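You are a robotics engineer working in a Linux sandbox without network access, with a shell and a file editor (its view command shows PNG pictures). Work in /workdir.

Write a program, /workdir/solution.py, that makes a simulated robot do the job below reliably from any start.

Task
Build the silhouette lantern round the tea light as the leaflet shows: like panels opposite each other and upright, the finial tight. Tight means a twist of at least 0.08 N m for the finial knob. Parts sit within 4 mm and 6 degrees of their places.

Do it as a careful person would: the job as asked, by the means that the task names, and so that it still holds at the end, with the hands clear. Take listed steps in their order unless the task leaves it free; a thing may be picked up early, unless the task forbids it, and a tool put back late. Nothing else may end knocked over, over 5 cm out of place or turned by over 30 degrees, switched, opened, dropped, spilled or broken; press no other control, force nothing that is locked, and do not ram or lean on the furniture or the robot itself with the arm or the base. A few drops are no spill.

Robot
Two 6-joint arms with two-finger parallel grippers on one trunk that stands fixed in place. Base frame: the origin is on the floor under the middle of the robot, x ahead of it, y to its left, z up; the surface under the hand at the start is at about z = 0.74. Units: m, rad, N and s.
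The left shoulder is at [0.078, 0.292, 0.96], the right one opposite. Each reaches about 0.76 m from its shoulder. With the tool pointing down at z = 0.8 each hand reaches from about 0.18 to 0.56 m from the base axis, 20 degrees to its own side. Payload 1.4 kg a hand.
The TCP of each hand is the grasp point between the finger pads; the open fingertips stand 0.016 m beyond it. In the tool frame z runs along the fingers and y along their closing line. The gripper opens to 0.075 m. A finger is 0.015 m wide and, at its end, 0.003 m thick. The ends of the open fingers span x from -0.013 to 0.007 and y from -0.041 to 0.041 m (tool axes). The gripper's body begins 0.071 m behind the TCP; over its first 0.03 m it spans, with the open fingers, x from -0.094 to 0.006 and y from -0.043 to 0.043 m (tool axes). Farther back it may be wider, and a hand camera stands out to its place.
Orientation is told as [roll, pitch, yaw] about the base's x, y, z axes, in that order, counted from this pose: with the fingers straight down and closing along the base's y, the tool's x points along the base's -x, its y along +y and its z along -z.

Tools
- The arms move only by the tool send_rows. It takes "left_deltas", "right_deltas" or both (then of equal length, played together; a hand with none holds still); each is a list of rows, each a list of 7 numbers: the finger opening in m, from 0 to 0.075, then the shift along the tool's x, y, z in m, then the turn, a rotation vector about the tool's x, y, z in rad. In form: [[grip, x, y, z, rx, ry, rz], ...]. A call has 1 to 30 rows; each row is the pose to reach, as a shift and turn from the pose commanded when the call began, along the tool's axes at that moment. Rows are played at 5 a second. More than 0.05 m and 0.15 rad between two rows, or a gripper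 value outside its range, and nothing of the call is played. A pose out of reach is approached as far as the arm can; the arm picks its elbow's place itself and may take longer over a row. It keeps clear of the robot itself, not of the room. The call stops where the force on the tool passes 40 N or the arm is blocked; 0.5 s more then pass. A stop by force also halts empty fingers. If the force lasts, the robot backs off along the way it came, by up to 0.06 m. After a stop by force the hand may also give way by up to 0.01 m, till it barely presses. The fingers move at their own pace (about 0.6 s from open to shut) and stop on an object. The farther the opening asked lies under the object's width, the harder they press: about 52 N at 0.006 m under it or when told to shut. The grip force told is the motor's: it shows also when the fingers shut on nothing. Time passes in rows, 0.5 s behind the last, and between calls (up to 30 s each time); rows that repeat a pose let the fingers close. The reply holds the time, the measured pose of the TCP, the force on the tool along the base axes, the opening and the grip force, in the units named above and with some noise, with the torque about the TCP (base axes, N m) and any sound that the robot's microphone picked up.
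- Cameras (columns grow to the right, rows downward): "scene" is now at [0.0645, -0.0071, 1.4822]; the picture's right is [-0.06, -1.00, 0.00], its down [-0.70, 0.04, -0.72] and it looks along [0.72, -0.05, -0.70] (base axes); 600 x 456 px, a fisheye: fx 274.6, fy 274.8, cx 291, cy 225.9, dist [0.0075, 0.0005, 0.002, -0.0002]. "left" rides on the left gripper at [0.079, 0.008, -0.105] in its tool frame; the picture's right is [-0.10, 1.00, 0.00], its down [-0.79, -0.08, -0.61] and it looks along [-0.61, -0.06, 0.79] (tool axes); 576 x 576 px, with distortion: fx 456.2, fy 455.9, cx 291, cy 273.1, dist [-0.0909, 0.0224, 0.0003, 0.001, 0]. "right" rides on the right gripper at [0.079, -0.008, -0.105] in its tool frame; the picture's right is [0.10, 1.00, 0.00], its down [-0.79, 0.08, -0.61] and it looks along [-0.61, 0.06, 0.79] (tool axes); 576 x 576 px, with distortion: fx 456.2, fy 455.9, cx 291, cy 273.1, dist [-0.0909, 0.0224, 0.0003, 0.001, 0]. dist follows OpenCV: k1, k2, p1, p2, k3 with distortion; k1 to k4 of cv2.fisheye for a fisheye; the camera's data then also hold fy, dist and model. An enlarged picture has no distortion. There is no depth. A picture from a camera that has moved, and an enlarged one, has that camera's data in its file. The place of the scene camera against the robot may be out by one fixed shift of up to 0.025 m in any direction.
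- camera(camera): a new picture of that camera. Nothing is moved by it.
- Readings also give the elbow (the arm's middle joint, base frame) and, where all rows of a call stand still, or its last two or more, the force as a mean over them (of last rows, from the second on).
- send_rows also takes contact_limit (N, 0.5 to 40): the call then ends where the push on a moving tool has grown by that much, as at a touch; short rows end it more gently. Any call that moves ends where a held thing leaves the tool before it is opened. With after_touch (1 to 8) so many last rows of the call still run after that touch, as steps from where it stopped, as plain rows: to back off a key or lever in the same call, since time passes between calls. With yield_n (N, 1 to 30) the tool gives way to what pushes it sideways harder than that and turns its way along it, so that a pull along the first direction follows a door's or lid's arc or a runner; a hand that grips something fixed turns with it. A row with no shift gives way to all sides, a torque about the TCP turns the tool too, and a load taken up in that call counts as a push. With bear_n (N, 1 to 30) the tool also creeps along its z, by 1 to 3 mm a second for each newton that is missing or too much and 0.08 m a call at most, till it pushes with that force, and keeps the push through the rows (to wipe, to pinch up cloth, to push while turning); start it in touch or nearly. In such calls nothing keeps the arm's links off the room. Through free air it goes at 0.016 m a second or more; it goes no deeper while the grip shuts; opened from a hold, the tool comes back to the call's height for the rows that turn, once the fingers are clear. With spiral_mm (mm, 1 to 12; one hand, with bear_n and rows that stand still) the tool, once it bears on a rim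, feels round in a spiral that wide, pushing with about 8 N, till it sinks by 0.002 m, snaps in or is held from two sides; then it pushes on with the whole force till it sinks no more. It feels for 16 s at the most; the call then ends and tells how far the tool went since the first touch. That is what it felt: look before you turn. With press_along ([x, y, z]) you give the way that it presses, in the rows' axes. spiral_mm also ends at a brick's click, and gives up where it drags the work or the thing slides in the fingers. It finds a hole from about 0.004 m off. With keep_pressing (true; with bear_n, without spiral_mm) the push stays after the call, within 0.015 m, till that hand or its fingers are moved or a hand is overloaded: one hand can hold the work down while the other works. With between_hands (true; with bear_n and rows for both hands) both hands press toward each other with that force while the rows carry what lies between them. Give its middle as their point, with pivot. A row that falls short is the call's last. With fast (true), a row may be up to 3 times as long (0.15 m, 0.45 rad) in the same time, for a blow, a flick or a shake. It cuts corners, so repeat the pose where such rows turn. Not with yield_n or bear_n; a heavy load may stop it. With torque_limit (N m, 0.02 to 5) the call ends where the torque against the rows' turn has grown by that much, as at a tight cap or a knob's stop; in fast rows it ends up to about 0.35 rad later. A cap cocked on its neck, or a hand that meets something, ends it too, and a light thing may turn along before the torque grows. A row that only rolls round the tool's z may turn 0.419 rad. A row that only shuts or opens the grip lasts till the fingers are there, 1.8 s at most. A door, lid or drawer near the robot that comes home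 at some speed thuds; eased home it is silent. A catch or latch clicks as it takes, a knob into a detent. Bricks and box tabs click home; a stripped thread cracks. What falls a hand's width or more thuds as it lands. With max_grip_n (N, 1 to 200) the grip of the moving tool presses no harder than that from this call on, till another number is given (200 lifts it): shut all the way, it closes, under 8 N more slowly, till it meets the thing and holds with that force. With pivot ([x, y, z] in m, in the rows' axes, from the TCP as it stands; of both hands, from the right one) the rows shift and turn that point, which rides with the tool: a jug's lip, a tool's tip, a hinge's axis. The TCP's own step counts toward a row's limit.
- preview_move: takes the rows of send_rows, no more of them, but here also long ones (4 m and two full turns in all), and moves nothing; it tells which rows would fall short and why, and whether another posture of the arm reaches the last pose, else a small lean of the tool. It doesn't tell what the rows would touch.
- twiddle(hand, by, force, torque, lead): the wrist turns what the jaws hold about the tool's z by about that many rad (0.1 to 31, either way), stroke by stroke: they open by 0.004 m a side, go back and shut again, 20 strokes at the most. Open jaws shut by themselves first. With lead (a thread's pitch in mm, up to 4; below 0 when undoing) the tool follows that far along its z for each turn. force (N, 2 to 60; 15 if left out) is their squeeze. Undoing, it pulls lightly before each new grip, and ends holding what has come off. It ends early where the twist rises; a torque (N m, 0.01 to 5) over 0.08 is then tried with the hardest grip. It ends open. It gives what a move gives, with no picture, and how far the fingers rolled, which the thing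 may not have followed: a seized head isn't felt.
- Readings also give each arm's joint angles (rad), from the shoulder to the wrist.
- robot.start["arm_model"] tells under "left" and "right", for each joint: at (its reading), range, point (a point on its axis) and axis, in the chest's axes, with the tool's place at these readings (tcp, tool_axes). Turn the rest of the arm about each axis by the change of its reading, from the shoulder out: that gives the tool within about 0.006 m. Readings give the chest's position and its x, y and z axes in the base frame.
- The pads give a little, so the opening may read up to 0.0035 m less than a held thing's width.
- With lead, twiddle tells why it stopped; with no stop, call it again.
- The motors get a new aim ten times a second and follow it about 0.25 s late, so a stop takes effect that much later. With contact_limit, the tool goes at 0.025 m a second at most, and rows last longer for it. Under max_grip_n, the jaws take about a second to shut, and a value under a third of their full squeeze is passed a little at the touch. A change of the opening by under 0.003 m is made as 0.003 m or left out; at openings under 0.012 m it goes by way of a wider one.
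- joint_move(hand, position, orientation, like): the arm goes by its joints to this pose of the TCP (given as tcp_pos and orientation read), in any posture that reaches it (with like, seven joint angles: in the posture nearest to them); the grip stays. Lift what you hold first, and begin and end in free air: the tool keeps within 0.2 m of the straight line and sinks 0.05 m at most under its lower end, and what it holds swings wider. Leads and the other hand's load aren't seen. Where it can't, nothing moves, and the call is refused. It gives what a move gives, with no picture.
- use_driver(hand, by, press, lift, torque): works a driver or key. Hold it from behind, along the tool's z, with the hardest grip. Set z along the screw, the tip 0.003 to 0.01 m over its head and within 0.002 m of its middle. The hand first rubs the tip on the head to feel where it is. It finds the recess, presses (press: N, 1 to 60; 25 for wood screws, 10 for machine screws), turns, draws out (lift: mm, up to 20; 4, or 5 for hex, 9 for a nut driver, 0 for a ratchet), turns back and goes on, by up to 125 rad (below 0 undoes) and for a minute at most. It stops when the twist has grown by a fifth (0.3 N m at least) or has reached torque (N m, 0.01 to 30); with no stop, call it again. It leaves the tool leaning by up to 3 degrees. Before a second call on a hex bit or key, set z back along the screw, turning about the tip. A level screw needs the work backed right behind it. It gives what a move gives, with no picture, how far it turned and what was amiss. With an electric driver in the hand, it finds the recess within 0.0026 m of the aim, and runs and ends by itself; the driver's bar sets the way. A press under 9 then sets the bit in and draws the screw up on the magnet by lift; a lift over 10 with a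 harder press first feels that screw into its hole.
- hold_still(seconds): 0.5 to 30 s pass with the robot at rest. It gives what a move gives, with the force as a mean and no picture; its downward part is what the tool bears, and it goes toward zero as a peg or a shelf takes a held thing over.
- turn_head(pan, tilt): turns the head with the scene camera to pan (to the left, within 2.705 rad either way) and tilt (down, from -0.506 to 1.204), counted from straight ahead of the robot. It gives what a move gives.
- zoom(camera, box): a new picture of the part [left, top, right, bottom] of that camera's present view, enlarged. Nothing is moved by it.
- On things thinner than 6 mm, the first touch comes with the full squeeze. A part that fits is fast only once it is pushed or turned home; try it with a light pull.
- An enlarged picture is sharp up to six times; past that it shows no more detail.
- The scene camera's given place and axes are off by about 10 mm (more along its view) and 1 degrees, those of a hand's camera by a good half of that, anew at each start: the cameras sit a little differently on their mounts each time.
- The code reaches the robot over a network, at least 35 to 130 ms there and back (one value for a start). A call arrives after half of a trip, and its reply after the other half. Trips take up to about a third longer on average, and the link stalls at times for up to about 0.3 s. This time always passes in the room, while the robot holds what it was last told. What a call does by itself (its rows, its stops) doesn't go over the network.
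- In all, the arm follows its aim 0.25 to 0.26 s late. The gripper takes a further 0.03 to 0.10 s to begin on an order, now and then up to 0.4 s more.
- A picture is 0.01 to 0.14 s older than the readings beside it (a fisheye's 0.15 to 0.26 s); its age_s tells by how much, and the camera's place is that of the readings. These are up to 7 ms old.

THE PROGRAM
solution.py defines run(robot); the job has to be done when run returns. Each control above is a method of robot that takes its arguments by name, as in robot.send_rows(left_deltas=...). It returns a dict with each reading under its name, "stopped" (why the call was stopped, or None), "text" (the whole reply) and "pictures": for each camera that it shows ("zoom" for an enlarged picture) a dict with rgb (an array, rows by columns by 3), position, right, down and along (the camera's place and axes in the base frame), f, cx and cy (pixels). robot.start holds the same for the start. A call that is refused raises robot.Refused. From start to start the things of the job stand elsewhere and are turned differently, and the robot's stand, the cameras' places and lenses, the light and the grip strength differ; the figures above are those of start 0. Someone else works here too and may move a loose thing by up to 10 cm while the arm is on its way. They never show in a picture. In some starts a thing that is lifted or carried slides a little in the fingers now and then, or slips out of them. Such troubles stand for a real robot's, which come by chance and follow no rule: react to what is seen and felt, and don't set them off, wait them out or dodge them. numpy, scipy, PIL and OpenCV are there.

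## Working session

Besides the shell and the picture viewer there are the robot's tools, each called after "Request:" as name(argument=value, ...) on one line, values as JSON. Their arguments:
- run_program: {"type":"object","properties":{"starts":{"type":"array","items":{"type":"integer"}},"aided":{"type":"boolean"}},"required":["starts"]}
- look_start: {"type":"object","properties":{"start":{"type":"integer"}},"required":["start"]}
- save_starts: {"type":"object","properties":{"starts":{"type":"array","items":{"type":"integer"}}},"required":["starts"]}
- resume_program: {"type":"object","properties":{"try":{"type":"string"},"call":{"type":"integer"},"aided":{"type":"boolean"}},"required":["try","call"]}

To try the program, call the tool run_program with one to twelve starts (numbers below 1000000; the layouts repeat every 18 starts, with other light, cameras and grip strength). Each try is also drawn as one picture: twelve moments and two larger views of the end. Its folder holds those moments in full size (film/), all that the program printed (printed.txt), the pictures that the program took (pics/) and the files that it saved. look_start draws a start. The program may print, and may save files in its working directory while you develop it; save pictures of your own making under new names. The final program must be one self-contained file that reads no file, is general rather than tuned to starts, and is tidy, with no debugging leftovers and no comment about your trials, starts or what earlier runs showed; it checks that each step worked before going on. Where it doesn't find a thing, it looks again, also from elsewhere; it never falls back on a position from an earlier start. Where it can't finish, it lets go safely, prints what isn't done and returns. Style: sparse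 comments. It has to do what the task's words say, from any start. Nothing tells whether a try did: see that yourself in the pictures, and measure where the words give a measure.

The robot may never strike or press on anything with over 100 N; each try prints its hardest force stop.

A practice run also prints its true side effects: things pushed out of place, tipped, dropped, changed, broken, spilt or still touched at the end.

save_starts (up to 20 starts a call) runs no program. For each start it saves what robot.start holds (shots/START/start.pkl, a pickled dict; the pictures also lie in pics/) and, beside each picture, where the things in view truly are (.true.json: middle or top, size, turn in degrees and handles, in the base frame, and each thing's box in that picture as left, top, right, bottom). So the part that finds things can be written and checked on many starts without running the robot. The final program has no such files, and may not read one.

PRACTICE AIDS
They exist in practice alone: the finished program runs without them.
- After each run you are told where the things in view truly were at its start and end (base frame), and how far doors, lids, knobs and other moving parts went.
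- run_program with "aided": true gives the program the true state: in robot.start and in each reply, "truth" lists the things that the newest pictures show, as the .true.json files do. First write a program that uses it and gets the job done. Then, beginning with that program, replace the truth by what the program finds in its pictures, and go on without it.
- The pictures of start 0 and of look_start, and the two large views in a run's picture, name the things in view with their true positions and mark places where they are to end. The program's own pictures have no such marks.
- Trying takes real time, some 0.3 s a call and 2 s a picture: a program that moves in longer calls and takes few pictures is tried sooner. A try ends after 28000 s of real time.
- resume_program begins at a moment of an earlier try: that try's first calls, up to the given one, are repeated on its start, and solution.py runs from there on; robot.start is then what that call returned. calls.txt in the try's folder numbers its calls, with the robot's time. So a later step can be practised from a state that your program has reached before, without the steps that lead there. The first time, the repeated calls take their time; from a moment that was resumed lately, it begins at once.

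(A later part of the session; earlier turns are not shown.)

```bash
cd /workdir; cat src/i_carry.py
```

```text
# ---------------------------------------------------------------- taking, handing over and setting down

class Handler(Finder):
    def spot(self, arm, part, enough=0.45):
        """Finds a part from the hand that hovers over it or holds it; if need be, at another height."""
        view, before, start = arm.view(corners_of(part), 0.018), part.T, part.world()
        spread, best = part.kind.play if part.parent else part.kind.slack, (0, before)
        steps = (0.0012,) * 3 + (0.014,) * 3
        lines = [span(2.6 * s, step) if s > 2 * step else [0] for s, step in zip(spread * MM, steps)]
        if part.kind is KINDS["panel"]:
            lines[0], lines[3] = span(0.006, 0.002), span(0.12, 0.02)
        for lines[2] in (lines[2], span(0.006, 0.002)):
            if best[0] < 0.65:
                part.T = before
                part.T = before @ inv(start) @ seek([view], part, self.known(), start @ grid(*lines))[0]
                best = max(best, (self.measure([view], {part: spread}, 0.002), part.T), key=lambda b: b[0])
        support, part.T = best
        note("spot", part.name, support, twist_of(inv(before) @ part.T) * 1000)
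        if support < enough:
            part.T, part.doubtful = before, not part.parent
            raise Failed("the %s isn't where it was" % part.name)

    def take(self, part, uses):
        """Has a hand hold the part for one of its uses; tells the arm and that use's place."""
        if part.lying:
            self.right(part, uses)
        for arm in self.arms:
            if arm.load is part:
                poses, place = self.best_use(self.open_room(arm, part), part, inv(part.T), uses)[1]
                break
        else:
            part.T, part.parent, part.seat = part.world(), None, None
            plan = self.plan(part, uses, self.arms)
            if plan is None:
                raise Failed("no way to take and place the " + part.name)
            arm, R, grip, (poses, place) = plan
            self.pick(part, arm, R, grip)
        self.set_errand(arm, [P @ inv(part.T) for P in poses])
        return arm, place

    def pick(self, part, arm, R, grip):
        part.T = part.T @ R
        T = part.T @ grip
        up = unit(EZ - T[2, 1] * T[:3, 1])
        above = part.headroom(T, up) * up
        self.picks.append((arm, T))
        arm.set_grip(part.kind.wide, max_grip_n=part.kind.force)
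        self.go(arm, nudged(T, above))
        self.spot(arm, part)
        self.grasp(arm, part, part.kind, grip, above)
        arm.rise(part.kind.rise + 0.005)
        if part.kind.stand:
            # So high that the foot is out of its stand however far the part slides.
            arm.rise(above[2] - HEADROOM + part.kind.stand - part.kind.rise)
        self.get_clear(arm, 2 * MM)

    def grasp(self, arm, part, kind, grip, above):
        """Comes down on a part from above, shuts the fingers on it and takes it for the hand's load."""
        goal = part.world() @ grip
        if arm.reach(nudged(goal, above), 2.5 * MM) > 7 * MM:
            raise Failed("the hand doesn't get over the " + part.name)
        there = arm.reach(goal, 1.5 * MM) < 7 * MM
        miss = twist_of(inv(arm.hand.T) @ goal)
        if there:
            arm.set_grip(0)
            arm.play([], rest=3)
        note("take", arm.name, np.round(np.arcsin(grip[0, 2]) / DEG), miss * 1000, arm.width)
        if not there or not max(kind.width - 0.006, 0.0006) < arm.width < kind.width + 0.002:
            arm.set_grip(kind.wide)
            arm.slide(nudged(arm.hand.T, above))
            raise Failed("the fingers don't get hold of the " + part.name)
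        part.T = twist(miss if part.shape is ROOF else miss * [1, 0, 1, 0, 1, 0]) @ inv(grip)
        part.parent, arm.load, arm.girth = arm.hand, part, kind.width

    def release(self, arm):
        arm.relax()
        part = arm.unload()
        arm.set_grip(part.kind.free)
        arm.rise(part.headroom(arm.hand.T))

    def get_clear(self, arm, margin=0.012):
        if arm.grip == 0 and not arm.load:
            arm.set_grip(min(arm.width + 0.015, OPEN))
        with suppress(Failed):
            for _ in range(6):
                if self.room(arm).clearance(arm.q) < margin:
                    arm.rise(0.02)

    def right(self, part, uses):
        """Takes a lying part from the side. A large one is handed to the other hand, which takes it from the top;
        a small one, or one that can't be handed over, is set down in the open."""
        holds = {arm: [] if part.shape in (LIGHT, FINIAL) else self.holds_for(arm, part, uses) for arm in self.arms}
        if not part.parent:
            givers = [arm for arm in self.arms if holds[arm.twin]]
            plan = self.plan(part, ANYWHERE, givers) or self.plan(part, ANYWHERE, self.arms)
            if plan is None:
                self.draw_out(part)
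                raise Failed("the %s lay where it couldn't be taken" % part.name)
            self.pick(part, *plan[:3])
        giver, = [arm for arm in self.arms if arm.load is part]
        self.spot(giver, part)
        meeting = self.meeting(giver, holds[giver.twin])
        if meeting is None:
            self.set_down(giver)
            raise Failed("the %s is to be taken anew" % part.name)
        self.hand_over(giver, *meeting)

    def ways_out(self, part):
        """Level shifts that a lying part is free to make, and their costs: least where it can be taken afterwards."""
        start, room, beside, shifts = part.T, self.open_room(self.arms[0], part), self.beside_board(part), []
        for angle, length in product(np.arange(16) * np.pi / 8, (0.025, 0.05, 0.08)):
            shift = length * turn(angle * EZ)[0]
            clear = [room.distance(placed(part.shape, nudged(start, k * shift))) for k in np.linspace(0, 1, 5)]
            if min(clear) > min(clear[0], 0.004) - 2 * MM:
                part.T = nudged(start, shift)
                stuck, falls = self.plan(part, ANYWHERE, self.arms) is None, self.beside_board(part) and not beside
                shifts.append((100 * (0.05 - clear[-1]) + 10 * length + 6 * stuck + 4 * falls, shift))
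        part.T = start
        return shifts

    def plan_drawing(self, part):
        """An arm, its pose on a lying part and a level shift that brings the part into the open."""
        rng, best, corners = np.random.default_rng(), (np.inf, None), np.vstack(part.shape.pieces)
        rooms, shifts = [self.open_room(arm, part) for arm in self.arms], self.ways_out(part)
        for _ in range(3000 * bool(shifts)):
            room, (cost, shift) = rooms[rng.integers(2)], shifts[rng.integers(len(shifts))]
            along, yaw, lean, roll = rng.uniform([0.1, -2, -0.3, -0.5], [0.9, 2, 0.9, 0.5])
            point = apply(part.T, [0, corners[:, 1].max(), along * part.height])
            R, lever = upright(yaw, lean) @ turn(roll * EX), point - corners_of(part).mean(0)
            T = pose(point - R @ max(FINGERTIPS, key=lambda tip: -R[2] @ tip), R)
            cost += lean ** 2 + roll ** 2 + 30 * np.linalg.norm(lever) - 30 * lever @ unit(shift)
            if cost < best[0] and off_the_board(T, 0):
                cost += room.troubles([nudged(T, d) for d in (0.04 * EZ, 0.004 * EZ, shift / 2, shift)], 0)
                best = min(best, (cost, (room.arm, inv(part.T) @ T, shift)), key=lambda b: b[0])
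        note("draw", best[0], best[1] and (best[1][0].name, best[1][1][:3, 2:].T, best[1][2]))
        return best[1]

    def draw_out(self, part):
        """Draws a lying part along the board, under the shut fingertips."""
        plan = part.shape is not ROOF and self.plan_drawing(part)
        if plan:
            arm, hold, shift = plan
            arm.set_grip(0, max_grip_n=10)
            self.go(arm, nudged(part.T @ hold, 0.04 * EZ))
            self.spot(arm, part)
            T, part.doubtful = part.T @ hold, True
            if arm.reach(nudged(T, 0.01 * EZ), 1.5 * MM) < 7 * MM:
                arm.press(between(arm.hand.T, T, 5), ANY, -4 * EZ, ANY)
                arm.press(between(T, nudged(T, shift), 12), ANY, unit(shift) - 4 * EZ, -4 * EZ)
            arm.rise(0.04)

    def holds_for(self, arm, part, uses):
        """The best few grips from the top with which an arm could fit a part, and their costs."""
        room, stand_in = self.open_room(arm, part), Part(part.name, part.T)
        holds = [(cost + self.best_use(room, stand_in, grip, uses)[0], grip) for cost, grip in stand_in.kind.holds]
        return sorted((hold for hold in holds if hold[0] < np.inf), key=lambda hold: hold[0])[:8]

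    def meeting(self, giver, holds):
        """Joint positions of the giver, a turn of its load and the other hand's grip, at which both are at ease
        and the part shows apart from the giver's hand."""
        part, taker, rng = giver.load, giver.twin, np.random.default_rng()
        kind, best = KINDS[part.name], (np.inf, None)
        own, room = Room(giver, self.things + [self.trunk]), self.open_room(taker, part)
        for k in range(1200 * bool(holds)):
            if k >= 500 and best[0] < 3:
                break
            x, y, z, yaw, lean, roll = rng.uniform([0.25, -0.1, 0.88, -2, 0, -0.8], [0.45, 0.15, 1.05, 0.3, 1.4, 0.8])
            spin = rng.uniform(-2, 2) * (k >= 500)
            T = pose([x, y * giver.side, z], upright(yaw * giver.side, lean) @ turn(roll * EX) @ turn(spin * EZ))
            q = giver.joints(T, margin=0.15)
            if q is None or own.clearance(q) < 0.035:
                continue
            P, hand = T @ part.T, Frame(T, shape=giver.hand.shape)
            near, axis = Room(taker, [hand]), apply(P, np.linspace(0, part.height, 12)[:, None] * EZ)
            for (cost, grip), R in product(holds, kind.turns):
                H, cost = P @ R @ grip, cost + own.trouble(T, giver.width)
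                if cost < best[0] and H[:3, 2] @ unit(H[:3, 3] - taker.points[1]) > 0.2:
                    hover = nudged(H, 0.06 * P[:3, 2])
                    hits = ray_hits(apply(hover, taker.eye.T[:3, 3]), axis, hand, 6 * MM)
                    unseen = np.mean(hits < (np.inf if part.shape.black else 1))
                    cost += room.troubles([H, hover], kind.wide) + 5 * unseen ** 2
                    apart = near.clearance(taker.joints(H), kind.wide) if cost < best[0] else 0
                    if apart > 0.012 and cost + 0.06 / apart < best[0]:
                        best = cost + 0.06 / apart, (q, R, grip)
        note("meeting", best[0], best[1] and giver.tool(best[1][0])[:3, 2:].T)
        return best[1]

    def hand_over(self, giver, q, R, grip):
        part, taker = giver.load, giver.twin
        kind, wide = KINDS[part.name], part.kind.wide
        self.park(taker)
        self.travel(giver, q)
        with suppress(Failed):
            self.spot(giver, part, 0.8)
        grip, up = R @ grip, part.world()[:3, 2]
        above = part.headroom(part.world() @ grip, up) * up
        taker.set_grip(kind.wide, max_grip_n=kind.force)
        self.travel(taker, taker.joints(nudged(part.world() @ grip, above)))
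        for _ in range(2):
            taker.reach(nudged(part.world() @ grip, above), 2.5 * MM)
            if not self.locate(taker, taker.view(corners_of(part), 0.018), part, 0.008):
                raise Failed("the %s isn't seen in the other hand" % part.name)
            note("meet", part.support, gap(taker.tool(taker.q), taker.hand.T) * 1000)
            taker.learn(False)
        self.grasp(taker, part, kind, grip, above)
        part.T, part.lying, giver.load = part.T @ R, False, None
        giver.set_grip(wide)
        giver.slide(giver.hand.T @ pose(-0.04 * EZ))
        self.park(giver)

    def set_down(self, arm):
        """Sets the load down on a free spot of the board: a short part as upright as can be, a long one
        flat and pointing ahead."""
        part, rng, best = arm.load, np.random.default_rng(), (np.inf, None)
        room, corners = self.open_room(arm, part), np.vstack(part.shape.pieces)
        for _ in range(4000):
            x, y, yaw, lean = rng.uniform([*(0.04 - BOARD_HALF), -2, -0.6], [*(BOARD_HALF - 0.04), 2, 0.9])
            P = pose(R=upright(yaw, lean)) @ part.T
            offsets = corners @ P[:3, :3].T
            P[:3, 3] = apply(self.board.T, [x, y, -offsets[:, 2].min()]) - offsets.mean(0) * [1, 1, 0]
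            tilt, T = np.arccos(P[2, 2].clip(-1, 1)), P @ inv(part.T)
            if part.shape in (POST, PANEL):
                fault = abs(P[2, 2]) + 0.2 * (1 - P[0, 2])
            else:
                fault = tilt if tilt < 0.45 else 1.3 + abs(P[2, 2]) + 0.3 * P[0, 2]
            cost = 10 * fault + 5 * abs(P[1, 3]) + 20 * max(0, 0.17 - np.linalg.norm(gap(P, self.base.T)[:2]))
            if cost < best[0] and off_the_board(T, part.kind.free):
                cost += 0.03 / max(room.distance(placed(part.shape, P)) - 0.01, 1e-6)
                if cost < best[0]:
                    cost += room.troubles([T, nudged(T, 0.05 * EZ)], part.kind.free)
                    best = min(best, (cost, P), key=lambda b: b[0])
        if best[0] > 100:
            raise Failed("no place to set the %s down" % part.name)
        note("set down", best[0], best[1][:3, 3] * 1000, best[1][:3, 2])
        self.go(arm, nudged(best[1], 0.05 * EZ) @ inv(part.T))
        arm.push(nudged(best[1], -2 * MM * EZ), 10, ANY, -EZ, ANY)
        self.release(arm)
```

```bash
cd /workdir; cat src/i_fit.py src/j_run.py
```

```text
# ---------------------------------------------------------------- fitting the parts

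class Fitter(Handler):
    def bring(self, arm, place, points):
        """Carries the load to a pose over its place and measures it there; after vain tries, from another side."""
        part = arm.load
        self.go(arm, place @ inv(part.T))
        self.watch(arm, apply(place, points), self.watches)
        self.watches.append(arm.twin.q)
        self.see(arm)

    def see(self, arm, free=None):
        self.look(corners_of(arm.load), free, arm.load)
        if arm.load.support < 0.4:
            raise Failed("the %s isn't seen in the hand" % arm.load.name)

    def line_up(self, arm, place, point, tolerance, tries=3):
        """Holds the load at a pose, till a point of it is seen within tolerance of where it belongs."""
        for _ in range(tries):
            arm.reach(place @ inv(arm.load.T), tolerance, apply(arm.load.T, point), 5)
            self.see(arm)
            miss = apply(arm.load.world(), point) - apply(place, point)
            note("line up", miss * 1000, gap(place, arm.load.world())[3:] * 1000, arm.load.support)
            if np.abs(miss * [1, 1, 0.5]).max() < tolerance:
                return
        if np.linalg.norm(miss) > 0.01:
            arm.rise(0.03)
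            raise Failed("the %s doesn't get over its place" % arm.load.name)

    def lift(self, arm, place, height):
        arm.rise(height - gap(place, arm.load.world())[2])

    def inspect(self, arm, points, free, good, held=None):
        """Looks, if need be from several sides, till what is seen passes a test."""
        tried, expected = [], {body: body.T for body in free}
        for _ in range(3):
            for body in free:
                body.T = expected[body]
            if tried:
                self.watch(arm, points, 5 * tried)
            tried.append(arm.twin.q)
            self.look(points, free, held)
            if good():
                return True
        return False

    def confirm(self, arm, part, place, spread):
        def sits():
            miss = gap(place, part.T)
            note("confirm", part.name, part.support, miss * 1000)
            return part.support > 0.4 and np.linalg.norm(miss[:3]) < 3.5 * MM and np.linalg.norm(miss[3:]) < 5 * DEG

        part.T = place
        part.fitted = self.inspect(arm, corners_of(part), {part: spread}, sits)
        if part.fitted or part.support > 0.6:
            part.T, part.seat = inv(self.base.T) @ part.T, inv(self.base.T) @ place
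            part.parent, part.doubtful = self.base, False
        if not part.fitted:
            raise Failed("the %s doesn't sit in its place" % part.name)

    def verify(self, arm, free):
        """Makes sure that these parts are still in the lantern; one that isn't has to be found and fitted anew."""
        points = np.vstack([corners_of(part) for part in free])
        if not self.inspect(arm, points, free, lambda: min(part.support for part in free) > 0.42):
            lost = min(free, key=lambda part: part.support)
            lost.fitted, self.things = False, [b for b in self.things if lost not in b.chain()]
            raise Failed("the %s isn't seen in its place" % lost.name)

    def stir(self, arm, place, radius, force):
        """Feels round with the load while it bears down, so that it can drop into a place that is just beside it."""
        ring = [nudged(place, [radius * np.cos(a), radius * np.sin(a), 0]) for a in np.arange(13) * np.pi / 6]
        arm.press([P @ inv(arm.load.T) for P in ring + [place]], arm.load.T[:3, 3], -force * EZ)

    def fit_light(self, light):
        arm, seat = self.take(light, light_uses(self.base.T))
        self.bring(arm, nudged(seat, 0.03 * EZ), lathe([(19, 0), (19, 18)], 6))

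        def seated():
            self.see(arm)
            miss = gap(seat, light.world())
            note("light down", miss * 1000)
            return miss[2] < 4.2 * MM and np.linalg.norm(miss[:2]) < 2.5 * MM

        for radius in (2, 3, 4, 3):
            self.line_up(arm, nudged(seat, 0.011 * EZ), ANY, 1.2 * MM)
            arm.push(nudged(seat, -MM * EZ), 5, ANY, -EZ, ANY)
            if not seated():
                self.stir(arm, nudged(seat, 2 * MM * EZ), radius * MM, 0.5)
                if not seated():
                    self.lift(arm, seat, 0.012)
                    continue
            self.release(arm)
            return self.confirm(arm, light, seat, [2, 2, 2, 40, 40, 0.1])
        raise Failed("the tea light doesn't go into the ring")

    def fit_post(self, post, corner):
        """Sets a corner of the tilted post into the socket's corner, and rights it from there."""
        arm, (socket, way) = self.take(post, post_uses(self.base.T, corner))
        low, ahead = 5.7 * MM * way, socket[:3, :3] @ unit(way)

        def offset():
            """How far the low corner stands beyond its place, towards the two walls and up (mm)."""
            self.see(arm)
            P = inv(socket) @ post.world()
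            note(caller(), (apply(P, low) - low) * (way + EZ) * 1000, turn_of(P) * 1000, post.support)
            return (apply(P, low) - low) * (way + EZ) / MM

        def push(aim, tilt, rows, force, start):
            shift = socket[:3, :3] @ (aim * (way + EZ)) * MM
            arm.push(nudged(post_pose(socket, way, 0, 0, tilt), shift), rows, low, force, start)

        sink, weight = 3, 2
        for _ in range(6):
            self.bring(arm, post_pose(socket, way, 3.5, 40), box((-6, 6), (-6, 6), (-40, -20, 0, 30)))
            self.line_up(arm, post_pose(socket, way, 3.5, 5), low, 2 * MM)
            aim, force = np.array([0.5, 0.5, -sink]), -1.2 * EZ
            push(aim - [4, 4, 0], POST_TILT, 4, force, ANY)
            for last in (False, False, True):
                for side in (0.6, -0.6, 0):
                    force, start = 2 * unit(ahead + side * np.cross(EZ, ahead)) - 0.5 * EZ, force
                    push(aim, POST_TILT, 3, force, start)
                beyond = offset()
                inside = beyond[2] < -3.3
                short, aim[2] = (beyond[:2] < -0.95) & ~inside, min(aim[2], beyond[2])
                if last or beyond[:2].max() > 2.5 or not short.any() and beyond[2] < -1.5:
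                    break
                aim += [*(2 * short), -1.5 * (not short.any())]
            if beyond[:2].max() < 2.5 and (inside or beyond[:2].min() > -2.5):
                force, start = 1.2 * ahead - weight * EZ, force
                push(aim - 2 * EZ, 0, 10, force, start)
                push(-21 * EZ, 0, 6, -2.5 * EZ, force)
                if offset()[2] < -16:
                    self.release(arm)
                    return self.confirm(arm, post, nudged(socket, -0.02 * EZ), [0.5, 0.5, 2, 30, 30, 0.2])
                weight = min(weight + 1.5, 5)
            else:
                sink = np.clip(sink + (1.5 if beyond[:2].max() > 2.5 else -1), 1, 7)
            self.lift(arm, socket, 0.025)
        raise Failed("the post doesn't go into its socket")

    def fit_panel(self, panel, side):
        """Hooks the tilted panel's low corner into the first post's groove, levels it, swings its other edge
        into the second groove and lets it down."""
        arm, slot = self.take(panel, panel_uses(self.base.T, side))
        posts = [min(self.parts("post"), key=lambda post: np.linalg.norm(post.world()[:3, 3] - socket))
                 for socket in apply(slot, [-SOCKET * EX, SOCKET * EX])]
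        first, back = -32.5 * MM * EX, -0.8 * slot[:3, 0]
        loose = {post: [0.3, 0.3, 0.1, 30, 30, 0.2] for post in posts}

        def offsets():
            """How far each edge stands from the middle of its post's top, along the panel and across it (mm),
            and whether that is in its groove."""
            self.see(arm, loose)
            tops = np.array([apply(inv(panel.world()) @ post.world(), 108 * MM * EZ) for post in posts]) / MM
            note(caller(), apply(inv(slot) @ panel.world(), first) * 1000, "tops", *tops[:, :2], np.array([b.support for b in [panel] + posts]))
            along, across = np.abs(tops[:, 0]) - 32.5, tops[:, 1]
            return along, across, (along > 1) & (along < 5) & (np.abs(across) < np.where(along < 4.4, 3, 1.6))

        def hook():
            self.line_up(arm, panel_pose(slot, -26, 0, 93, 12), first, 1.5 * MM)
            arm.carry(panel_pose(slot, -26, 0, 81, 12))
            arm.push(panel_pose(slot, -33, 0, 81, 12), 4, first, back, ANY)
            for _ in range(4):
                along, across, inside = offsets()
                if inside[0] and along[0] < 4.5:
                    return True
                if along[0] < 4.5 or abs(across[0]) > 5:
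                    return False
                arm.push(panel_pose(slot, -33.5, 6 * np.sign(across[0]), 81, 12), 7, first, back)
                arm.push(panel_pose(slot, -35, 0, 81, 12), 5, first, back)

        def centred(z):
            """With one edge in its groove, wipes the other over its post's face till the post drops onto it."""
            for _ in range(5):
                along, across, inside = offsets()
                if inside.all():
                    return True
                free = inside.argmin()
                if not inside.any() or along[free] < 4.5 or abs(across[free]) > 6:
                    return False
                end, stray = 1 if free else -1, apply(inv(slot), panel.world()[:3, 3])[0] / MM
                level = panel_pose(slot, np.clip(-0.75 * end - 0.5 * stray, -1.5, 1.5) - 32.5, 0, z)
                for swing in (4.5 * DEG * end * np.sign(across[free]), 0):
                    arm.slide(swung(level, apply(level, end * first), swing * EZ) @ inv(panel.T), 1.5 * MM)

        def lower():
            arm.push(panel_pose(slot, -36, 0, 78), 10, first, back)
            for x, z in ((-33, 76), (-32.5, 45)):
                arm.carry(panel_pose(slot, x, 0, z))
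                if not centred(z):
                    return False
            arm.carry(panel_pose(slot, -32.5, 0, 0))
            self.see(arm, loose)
            return gap(slot, panel.world())[2] < 6 * MM

        for _ in range(6):
            self.bring(arm, panel_pose(slot, -26.5, 0, 102, 12), box((-32, 0, 32), (0,), (-20, 0, 30)))
            if hook() and lower():
                self.release(arm)
                return self.confirm(arm, panel, slot, [0.03, 1, 2, 30, 10, 10])
            self.lift(arm, slot, 0.102)
            self.verify(arm, loose)
        raise Failed("the panel doesn't go into its grooves")

    def fit_roof(self, roof):
        arm, seat = self.take(roof, roof_uses(self.base.T))
        self.bring(arm, nudged(seat, 0.025 * EZ), box((-46, 46), (-46, 46), (0, 8)))
        for radius in (2, 4, 5, 5):
            self.line_up(arm, nudged(seat, 0.012 * EZ), ANY, 1.2 * MM)
            arm.push(nudged(seat, -MM * EZ), 5, ANY, -1.5 * EZ, ANY)
            self.stir(arm, nudged(seat, -MM * EZ), radius * MM, 2)
            self.see(arm)
            miss = gap(seat, roof.world())
            note("roof round", miss * 1000)
            if miss[2] + 0.05 * np.abs(miss[3:5]).sum() < 3 * MM:
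                self.release(arm)
                return self.confirm(arm, roof, seat, [2, 2, 2, 30, 30, 30])
        raise Failed("the roof doesn't go over the posts")

    def start_finial(self, finial, roof):
        """Sets the finial on the stud and gives it a first turn."""
        arm, top = self.take(finial, finial_uses(roof.world() @ pose(STUD_TOP * EZ)))
        loose = {roof: [2, 2, 0.5, 5, 5, 30]}

        def at(height, angle):
            return pose(apply(roof.world(), (STUD_TOP + height * MM) * EZ), top[:3, :3] @ turn(angle * EZ))

        def clear():
            return min(finial.support, roof.support) > 0.55

        def seated():
            miss = apply(inv(roof.world()), finial.world()[:3, 3]) - STUD_TOP * EZ
            note(caller(), miss * 1000, twist_of(roof.T) * 1000, finial.support, roof.support)
            return np.linalg.norm(miss[:2]) < 1.1 * MM and miss[2] < -0.4 * MM

        def stroke(start, end, force):
            poses = [at(-1.5, a) @ inv(finial.T) for a in np.linspace(start, end, 13)[1:]]
            arm.press(poses, finial.T[:3, 3], -force * EZ)

        def caught():
            """Once turned, the finial may hold the roof: it is only lifted again where it is plainly off the stud."""
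            with suppress(Failed):
                stroke(0.7, -0.7, 2)
                if self.inspect(arm, corners_of(finial), loose, clear, finial) and not seated():
                    stroke(-0.7, 0.9, 0)
                    return False
            return True

        for _ in range(8):
            self.bring(arm, at(15, 0.7), lathe([(11, -20), (11, 0), (13, 15)], 6))
            if not self.inspect(arm, corners_of(finial), loose, clear, finial):
                self.verify(arm, loose)
                raise Failed("the finial isn't seen over the roof")
            self.line_up(arm, at(3.5, 0.7), ANY, 0.7 * MM)
            arm.push(at(-3, 0.7), 4, ANY, -EZ, ANY)
            if self.inspect(arm, corners_of(finial), loose, clear, finial) and seated() and caught():
                if arm.load:
                    self.release(arm)
                finial.seat, finial.parent, finial.doubtful = pose(STUD_TOP * EZ), roof, False
                finial.T = nudged(finial.seat, -1.2 * MM * EZ)
                return
            self.lift(arm, at(0, 0), 0.015)
        raise Failed("the finial doesn't go on the stud")

    def stroke_range(self, room, hold, middle):
        """The angles between which the hand can turn round the finial with ease."""
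        def easy(angle):
            q = room.arm.joints(hold(angle), margin=0.1)
            return q is not None and q[2] > 0.65 and room.clearance(q, KINDS["finial"].wide) > 0.02

        ends = [middle, middle]
        for k, step in enumerate((0.1, -0.1)):
            while abs(ends[k] - middle) < 1.45 and easy(middle) and easy(ends[k] + step):
                ends[k] += step
        return ends

    def plan_strokes(self, finial, roof):
        """The arm, the grip and the middle angle that allow long strokes with little lean."""
        options = []
        for arm in self.arms:
            room = Room(arm, [b for b in self.things if b not in (finial, roof)])
            bearing = np.arctan2(*(finial.world()[:3, 3] - arm.points[0])[1::-1])
            for cost, grip in finial.kind.holds:
                def hold(angle, height=0):
                    return pose(finial.world()[:3, 3] + height * EZ, turn(angle * EZ)) @ grip

                for middle in bearing + np.array([0, -0.4, 0.4]):
                    ends = self.stroke_range(room, hold, middle)
                    trouble = room.trouble(hold(middle, 0.04), finial.kind.wide) + 0.1 * abs(middle - bearing)
                    options.append((cost + trouble + 2 * (ends[1] - ends[0]), arm, grip, middle, ends))
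        return min(options, key=lambda option: option[0])[1:]

    def fit_finial(self, finial):
        """Screws the finial down in strokes, till the fingers slip on it at a twist well above the one asked."""
        roof, = self.parts("roof")
        if finial.parent is not roof:
            self.start_finial(finial, roof)
        arm, grip, angle, ends = self.plan_strokes(finial, roof)
        free = {roof: [2, 2, 0.5, 5, 5, 30], finial: [0.3, 0.3, 0.6, 1, 1, 0.1]}

        def axis(a, centre=None):
            x, y, z = finial.world()[:3, 3]
            return pose([x, y, z] if centre is None else [*centre[:2, 3], z], turn(a * EZ))

        self.set_errand(arm, [axis(a) @ grip for a in np.linspace(*ends, 5)])
        arm.set_grip(finial.kind.wide)
        self.go(arm, nudged(axis(angle) @ grip, 0.035 * EZ))
        self.watch(arm, np.r_[corners_of(finial), corners_of(roof)])
        self.verify(arm, free)
        arm.reach(nudged(axis(angle) @ grip, 0.035 * EZ), 2.5 * MM)
        arm.slide(axis(angle) @ grip)
        room = Room(arm, [b for b in self.things if b not in (finial, roof)], arm.twin)
        ends = self.stroke_range(room, lambda a: axis(a) @ grip, angle)
        note("ends", arm.name, np.round(np.arcsin(grip[0, 2]) / DEG), angle, *ends)
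        force = 26
        for _ in range(int(60 / max(ends[0] - ends[1], 0.8))):
            arm.follow(arm.path([axis(a) @ grip for a in np.linspace(angle, ends[0], 18)[1:]]))
            self.verify(arm, free)
            note("regrip", gap(arm.hand.T, axis(ends[0]) @ grip)[:3] * 1000, (finial.T[:3, 3] - STUD_TOP * EZ) * 1000, twist_of(roof.T) * 1000, finial.support, roof.support)
            arm.reach(axis(ends[0]) @ grip, 1.8 * MM)
            arm.set_grip(0, max_grip_n=force)
            held, depth, twists = inv(arm.hand.T) @ axis(ends[0]), (STUD_TOP - finial.T[2, 3]) / MM, [0, 0]
            for piece in np.array_split(np.linspace(*ends, 25)[1:], 6 if depth > 5.5 else 1):
                arm.press([axis(a, self.base.T) @ inv(held) for a in piece], held[:3, 3], -EZ)
                angle = piece[-1]
                twists.append(arm.reply[arm.name + "_moment"][2])
                if depth > 5.5 and min(twists[-2:]) > np.median(arm.idle_twists or 0.12) + 0.11:
                    note("tight", np.array(twists), np.median(arm.idle_twists or 0.12))
                    return self.leave_finial(arm, finial, roof, free)
            note("stroke", arm.width, np.array(twists))
            if depth < 5.5:
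                arm.idle_twists.append(twists[-1])
            force = min(force + 5 * (depth > 6.8), 40)
            arm.relax()
            arm.set_grip(finial.kind.wide)
        raise Failed("the finial doesn't get tight")

    def leave_finial(self, arm, finial, roof, free):
        """The posts have play in their sockets: stands the lantern straight before letting go."""
        def askew(shift, angle):
            miss = gap(roof.world(), self.base.T @ roof.seat) * [1, 1, 0, 0, 0, 1]
            note("straighten", miss * 1000)
            return miss * (np.linalg.norm(miss[:2]) > shift * MM or abs(miss[5]) > angle * DEG)

        arm.relax()
        for _ in range(3):
            self.look(corners_of(roof), free)
            miss = askew(1.5, 1.5)
            if not miss.any():
                break
            arm.slide(nudged(swung(arm.hand.T, roof.world()[:3, 3], miss[3:]), miss[:3]))
        arm.relax()
        arm.set_grip(finial.kind.wide)
        arm.rise(0.035)
        self.verify(arm, free)
        if askew(3.3, 5).any():
            raise Failed("the lantern doesn't stand straight")
        finial.fitted = True


# ---------------------------------------------------------------- the job

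class Step:
    def __init__(self, name, fit, *place, figure=None):
        self.name, self.fit, self.place, self.figure = name, fit, place, figure
        self.part, self.failures = None, 0

    def __str__(self):
        return "%s %s" % (self.figure, self.name) if self.figure else self.name


class Job(Fitter):
    def __init__(self, robot):
        super().__init__(robot)
        self.steps = [Step("tea light", self.fit_light),
                      *(Step("post", self.fit_post, corner) for corner in CORNERS),
                      *(Step("panel", self.fit_panel, side, figure="fir") for side in (EX, -EX)),
                      *(Step("panel", self.fit_panel, side, figure="butterfly") for side in (EY, -EY)),
                      Step("roof", self.fit_roof), Step("finial", self.fit_finial)]

    def pending(self):
        return [step for step in self.steps if step.part is None or not step.part.fitted]

    def prepare(self):
        self.first_survey()
        for arm in self.arms:
            self.park(arm)
            if not arm.calibrate():
                self.travel(arm, arm.wide)
                if not arm.calibrate():
                    raise Failed("the %s hand's camera doesn't show its fingers" % arm.name)
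        for arm in self.arms:
            self.tune(arm)
            note("tuned", len(arm.sightings), arm.lash, arm.errors * 1000)
        self.trunk.T = pose(np.mean([arm.errors[6:9] for arm in self.arms], 0))

    def attempt(self, step):
        """Fits the part in the hand, else one that has fallen, while there is hope for that, else the next in line."""
        def order(part):
            x, y, _ = part.world()[:3, 3] - self.base.T[:3, 3]
            return part.parent is None, part.stands == (step.failures < 6), -y if step.name == "post" else -x

        for arm in self.arms:
            if arm.load and (arm.load.name != step.name or step.failures in (4, 8)):
                self.set_down(arm)
        part = min(self.loose(step.name, step.figure), key=order)
        step.fit(part, *step.place)
        step.part, self.picks, self.watches = part, [], []

    def recover(self):
        for arm in self.arms:
            self.get_clear(arm)
        self.survey()

    def build(self):
        troubled = False
        while self.pending():
            step = self.pending()[0]
            try:
                if troubled:
                    self.recover()
                self.attempt(step)
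                troubled = False
            except (Failed, self.robot.Refused) as trouble:
                note("TROUBLE", str(trouble))
                troubled, step.failures = True, step.failures + 1
                if step.failures == 12:
                    raise

    def leave(self):
        """Sets down what the hands hold and takes them away from the work."""
        for arm in self.arms:
            for action in (self.get_clear, self.set_down) * bool(arm.load) + (self.get_clear, self.park):
                try:
                    action(arm)
                except (Failed, self.robot.Refused) as trouble:
                    print("The %s arm: %s." % (arm.name, trouble))


def run(robot):
    job = Job(robot)
    try:
        job.prepare()
        job.build()
    except Exception as trouble:
        print("Stopped: %s. Not fitted: %s." % (trouble, ", ".join(map(str, job.pending()))))
    job.leave()
```

```bash
cd /workdir; cat src/h_bench.py
```

```text
# ---------------------------------------------------------------- looking and moving

class Bench:
    def __init__(self, robot):
        self.robot = robot
        self.arms = left, right = Arm(robot, "left"), Arm(robot, "right")
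        left.twin, right.twin = right, left
        self.things, self.trunk = [], Frame(np.eye(4), shape=TRUNK)
        self.base = self.head = self.board = self.leaflet = None
        self.picks, self.watches = [], []

    def bodies(self):
        return self.things + [arm.hand for arm in self.arms] + [self.trunk]

    def known(self):
        """The bodies that may hide a part."""
        return [b for b in self.bodies() if b.shape not in (BOARD, LEAFLET)]

    def room(self, arm):
        return Room(arm, self.bodies(), arm.twin)

    def beside(self, arm):
        """The room that the other arm leaves, now and in the poses that it is about to take."""
        other = arm.twin
        room = Room(arm, [], other)
        for q in other.errand:
            room.add_arm(other, q)
        return room

    def set_errand(self, arm, poses):
        arm.twin.errand, arm.errand = [], [q for q in map(arm.joints, poses) if q is not None]

    def travel(self, arm, q):
        if q is None:
            raise Failed("a pose is out of reach")
        if np.abs(q - arm.q).max() < 0.01:
            return
        if Room(arm, self.things).distance(limbs(arm, q) + placed(arm.hand.shape, arm.tool(q))) < -3 * MM:
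            raise Failed("no room for the %s arm" % arm.name)
        room = self.room(arm)
        way = room.route(arm.q, q) or room.route(arm.q, q, 0.012)
        if way is None:
            raise Failed("no clear way for the %s arm" % arm.name)
        path = np.vstack([room.steps(a, b) for a, b in zip([arm.q] + way, way)])
        keep = sorted({0, *range(1, len(path), 2), *range(max(len(path) - 3, 0), len(path))})
        if np.abs(q - arm.q).max() > 0.4:
            arm.patch = np.eye(4)
        if not arm.follow(list(path[keep])):
            raise Failed("the %s arm was stopped on its way" % arm.name)

    def park(self, arm):
        self.travel(arm, arm.home)

    def go(self, arm, T):
        """Takes the hand to a pose, after the other arm has made way if it has to."""
        q = arm.joints(T)
        if q is not None and (self.beside(arm).clearance(q) < 0.015 or self.room(arm).route(arm.q, q) is None):
            with suppress(Failed):
                self.park(arm.twin)
        self.travel(arm, q)

    def measure(self, views, free, reach, fixed=()):
        """Fits the frames in free, each within its spread, to the edges of those and the fixed bodies."""
        for frame, spread in free.items():
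            frame.spread = np.asarray(spread, float) * MM
        shown = [b for b in [*free, *fixed] if b.shape and len(b.shape.edges)]
        fit(views, self.known(), reach, [(v, b) for v in views for b in shown])
        for frame in free:
            frame.spread = None
        return min(b.support for b in shown)

    def anchor(self, arm, reach=0.012, spread=(10, 10, 10, 30, 30, 30)):
        """Finds the hand's true pose from the base in its picture."""
        view = arm.view(corners_of(self.base), reach + 0.004)
        if self.measure([view], {arm.hand: spread}, reach, [self.base]) < 0.5:
            arm.note(arm.reply)
            return False
        arm.learn(self.base.support > 0.8 and self.base.shares[view][1] > 90)
        return True

    def gauge(self, arm):
        """Measures the first joint's backlash: how far the hand stays behind on turning to and fro."""
        lags = []
        for way in (1, -1):
            arm.follow([arm.q + way * k * np.eye(6)[0] for k in (0.02, 0.035, 0.04)])
            expected = arm.modelled(arm.q, arm.errors)
            view = arm.view(corners_of(self.base), 0.012)
            if self.measure([view], {arm.hand: [3, 3, 3, 10, 10, 10]}, 0.008, [self.base]) > 0.7:
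                seen = apply(expected @ inv(arm.hand.T), self.base.T[:3, 3]) - arm.points[0]
                lags.append(np.arctan2(seen[1], seen[0]) * arm.axes[0, 2])
        arm.lash = np.clip((lags[0] - lags[1]) / 2, 0, 0.012) if len(lags) == 2 else 0.003
        arm.sightings, arm.bearing = [], np.inf
        arm.note(arm.reply)
        self.anchor(arm)

    def lookouts(self, arm, point, distances, clear=0.035, count=400):
        """Clear joint positions from which the hand's camera has a point in view."""
        room, rng, found = self.room(arm), np.random.default_rng(0), []
        bearing = np.arctan2(*(point - arm.points[0])[1::-1])
        for _ in range(count):
            yaw, lean, roll, up, aside = rng.uniform([-70, -10, -15, 18, -14], [70, 60, 15, 32, 14]) * DEG
            R = upright(bearing + yaw, lean) @ turn(roll * EX)
            sight = unit(np.array([-np.tan(up), np.tan(aside), 1]))
            q = arm.joints(pose(point - R @ (arm.eye.T[:3, 3] + rng.uniform(*distances) * sight), R), margin=0.08)
            if q is not None and room.clearance(q) > clear:
                found.append(q)
        return found

    def unseen(self, arm, q, points, owner=None):
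        """The share of these points that the hand's camera would miss from there."""
        hand = Frame(arm.tool(q), shape=arm.hand.shape)
        eye = hand.T @ arm.eye.T
        P = apply(inv(eye), points)
        missed = np.abs(P[:, :2]).max(1) > 0.56 * P[:, 2]
        for body in self.bodies():
            if body is not owner and body.shape is not BOARD:
                missed |= ray_hits(eye[:3, 3], points, hand if body is arm.hand else body, 0) < 0.97
        return missed.mean()

    def marks(self):
        return apply(self.base.T, np.r_[CORNERS, 1.5 * np.array(CORNERS)] + 2 * MM * EZ)

    def tune(self, arm):
        """Learns how the arm's readings are off, from looks at the base in widely different postures."""
        point, visited = self.base.T[:3, 3], [arm.q]
        for _ in range(10):
            first = not arm.sightings
            found = [q for q in self.lookouts(arm, point, (0.22, 0.42), 0.049 if len(arm.sightings) < 2 else 0.035)
                     if unit(apply(arm.tool(q), arm.eye.T[:3, 3]) - point)[2] > 0.48
                     and min(np.abs(q - v).max() for v in visited) > 0.1 and self.unseen(arm, q, self.marks()) < 0.2]
            if len(arm.sightings) >= 6 or not found:
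                break
            if first:
                visited.append(max(found, key=lambda q: arm.tool(q)[2, 3] + 0.3 * min(arm.leeway(q), 0.3)))
            else:
                visited.append(max(found, key=lambda q: min(np.linalg.norm(q - v) for v in visited[1:])))
            try:
                self.travel(arm, visited[-1])
            except Failed:
                continue
            if self.anchor(arm, *((0.06, (25, 25, 25, 80, 80, 80)) if first else (0.02,))) and first:
                self.gauge(arm)
        self.park(arm)
        if len(arm.sightings) < 3:
            raise Failed("the %s hand's camera doesn't find the base" % arm.name)

    def watch(self, worker, points, tried=()):
        """Brings the other hand's camera to where it sees these points across the worker's own view."""
        arm, middle = worker.twin, points.mean(0)
        room = self.beside(arm)
        own = unit((middle - worker.eye.world()[:3, 3]) * [1, 1, 0])
        if arm.grip < OPEN:
            arm.set_grip(OPEN)

        def fault(q):
            way = middle - apply(arm.tool(q), arm.eye.T[:3, 3])
            return (self.unseen(arm, q, points) + 0.7 * self.unseen(arm, q, self.marks()) + 0.5 * np.linalg.norm(way)
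                    + 0.5 * (unit(way * [1, 1, 0]) @ own) ** 2 + 0.3 * abs(unit(way)[2] + 0.5)
                    + 300 * max(0, 0.05 - room.distance(placed(arm.hand.shape, arm.tool(q)) + limbs(arm, q))) ** 2
                    + 0.2 * sum(np.abs(q - t).max() < 0.4 for t in tried))

        found = self.lookouts(arm, (middle + self.base.T[:3, 3]) / 2, (0.26, 0.46), count=600)
        for cost, q in sorted((fault(q), tuple(q)) for q in found)[:6]:
            if fault(arm.q) < cost + 0.12:
                return
            try:
                self.travel(arm, np.array(q))
            except Failed:
                continue
            self.anchor(arm)
            note("watch", len(found), cost, self.base.support)
            return
        raise Failed("no place to watch from")

    def locate(self, arm, view, body, reach):
        """Finds the hand's pose from a body in its picture, if enough of that shows."""
        before = arm.hand.T
        for wider, support, hits in ((1, 0.5, 20), (4, 0.65, 70)):
            spread = wider * np.array([3, 3, 3, 8, 8, 8])
            found = self.measure([view], {arm.hand: spread}, wider * reach, [body])
            if found > support and body.shares[view][0] > hits:
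                return True
            arm.hand.T = before
        return False

    def look(self, points, free=None, held=None):
        """Pictures of both hands: finds the hands from the base, then the free bodies and the held part."""
        free = {**{arm.hand: [1, 1, 1, 3, 3, 3] for arm in self.arms}, **(free or {})}
        shots = {arm.view(np.r_[corners_of(self.base)[1::2], points], 0.008): arm for arm in self.arms}
        views, sure = list(shots), [view for view, arm in shots.items() if self.locate(arm, view, self.base, 0.005)]
        if not sure:
            raise Failed("the base isn't where it was")
        for body in [b for b in free if b.shape in SWAYS and b.seat is not None]:
            body.T = body.seat
            body.T = inv(body.parent.world()) @ seek(sure, body, self.known(), body.world() @ SWAYS[body.shape])[0]
            if body.shape is ROOF:
                self.measure(sure, {body: free[body]}, 0.002)
                sure += [v for v, arm in shots.items() if v not in sure and self.locate(arm, v, body, 0.008)]
        if held:
            free[held] = held.kind.play / 2
        self.measure(views, free, 0.0025, [self.base])
        if held:
            self.follow_slip(views, free, held)
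        for arm in self.arms:
            arm.learn(False)

    def follow_slip(self, views, free, held):
        """Takes the held part to have slid, or its hand to be elsewhere, where that suits the pictures better."""
        hand, bodies = held.parent, self.known()
        pairs = [(v, b) for v in views for b in (held, self.base) if b.shares.get(v, (0, 0))[1] > 15]
        watcher, = [v for v in views if v.eye.parent is not hand]
        hits, count = held.shares.get(watcher, (0, 0))

        def state():
            score = np.mean([seek([v], b, bodies, b.world()[None])[1] for v, b in pairs]) if pairs else 0
            return score, [(b, b.T, b.support) for b in free]

        def restore(frames):
            for body, T, support in frames:
                body.T, body.support = T, support

        def slid(slips):
            hold = pose(inv(held.T)[:3, 3] * [1, 0, 1])
            found, score = seek(views, held, bodies, held.world() @ hold @ slips @ inv(hold))
            unmoved = seek(views, held, bodies, held.world()[None])[1]
            if np.abs(gap(held.world(), found)[:3]).max() < 2 * MM or score < unmoved - 0.02:
                return False
            held.T = inv(hand.T) @ found
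            self.measure(views, free, 0.002, [self.base])
            return True

        def strayed(shifts):
            axes = pose(R=watcher.eye.world()[:3, :3])
            hand.T = seek([watcher], held, bodies, axes @ shifts @ inv(axes) @ held.world())[0] @ inv(held.T)
            self.measure(views, {**free, hand: [3, 3, 3, 6, 6, 6]}, 0.003, [self.base])
            return True

        score, first = state()
        best = score + 0.015, first
        for guess, ways, wanted in ((slid, SLIPS[0], True), (strayed, STRAYS, hits < 0.6 * count),
                                    (slid, SLIPS[1], held.support < 0.6)):
            restore(first)
            if wanted and guess(ways):
                note("slid?", guess.__name__, score, state()[0], gap(first[list(free).index(hand)][1], hand.T)[:3] * 1000, twist_of(inv(first[list(free).index(held)][1]) @ held.T) * 1000)
                best = max(best, state(), key=lambda s: s[0])
        restore(best[1])

    def beside_board(self, part):
        return (np.abs(apply(inv(self.board.T), corners_of(part).mean(0))[:2]) > BOARD_HALF).any()

    def open_room(self, arm, part):
        bodies = [b for b in self.things if b is not part and b.shape not in (BOARD, HOLES)] + [self.trunk]
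        if part.lying and not part.parent and self.beside_board(part):
            bodies.append(Frame(self.board.T, shape=BOARD_STEP))
        return Room(arm, bodies)

    def best_use(self, room, part, grip, uses):
        costs = [(room.troubles([P @ grip for P in use[0]], part.kind.free), use) for use in uses]
        return min(costs, key=lambda t: t[0])

    def plan(self, part, uses, arms):
        """The least awkward arm, turn of the part, grip and use, or None; a use has poses that the part is to take."""
        best, kind = (np.inf, None), part.kind
        for arm in arms:
            room = self.open_room(arm, part)
            for first, grip in sorted(kind.holds, key=lambda g: g[0]):
                if first >= best[0]:
                    break
                take = put = np.inf, None
                for R in kind.turns:
                    T = part.T @ R @ grip
                    reach = np.linalg.norm(T[:3, 3] - arm.points[1])
                    if reach < 0.66 and abs(T[2, 1]) < 0.7 and off_the_board(T, kind.wide):
                        poses = [nudged(T, h * EZ) for h in np.linspace(0.006 * part.lying, part.headroom(T), 3)]
                        tried = sum(a is arm and np.linalg.norm(gap(P, T) * LEVER) < 0.03 for a, P in self.picks)
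                        cost = 3 * reach + 20 * T[2, 1] ** 2 + tried + room.troubles(poses, kind.wide)
                        take = min(take, (cost, R), key=lambda t: t[0])
                if first + take[0] < best[0]:
                    put = self.best_use(room, part, grip, uses)
                if first + take[0] + put[0] < best[0]:
                    best = first + take[0] + put[0], (arm, take[1], grip, put[1])
        return best[1]
```

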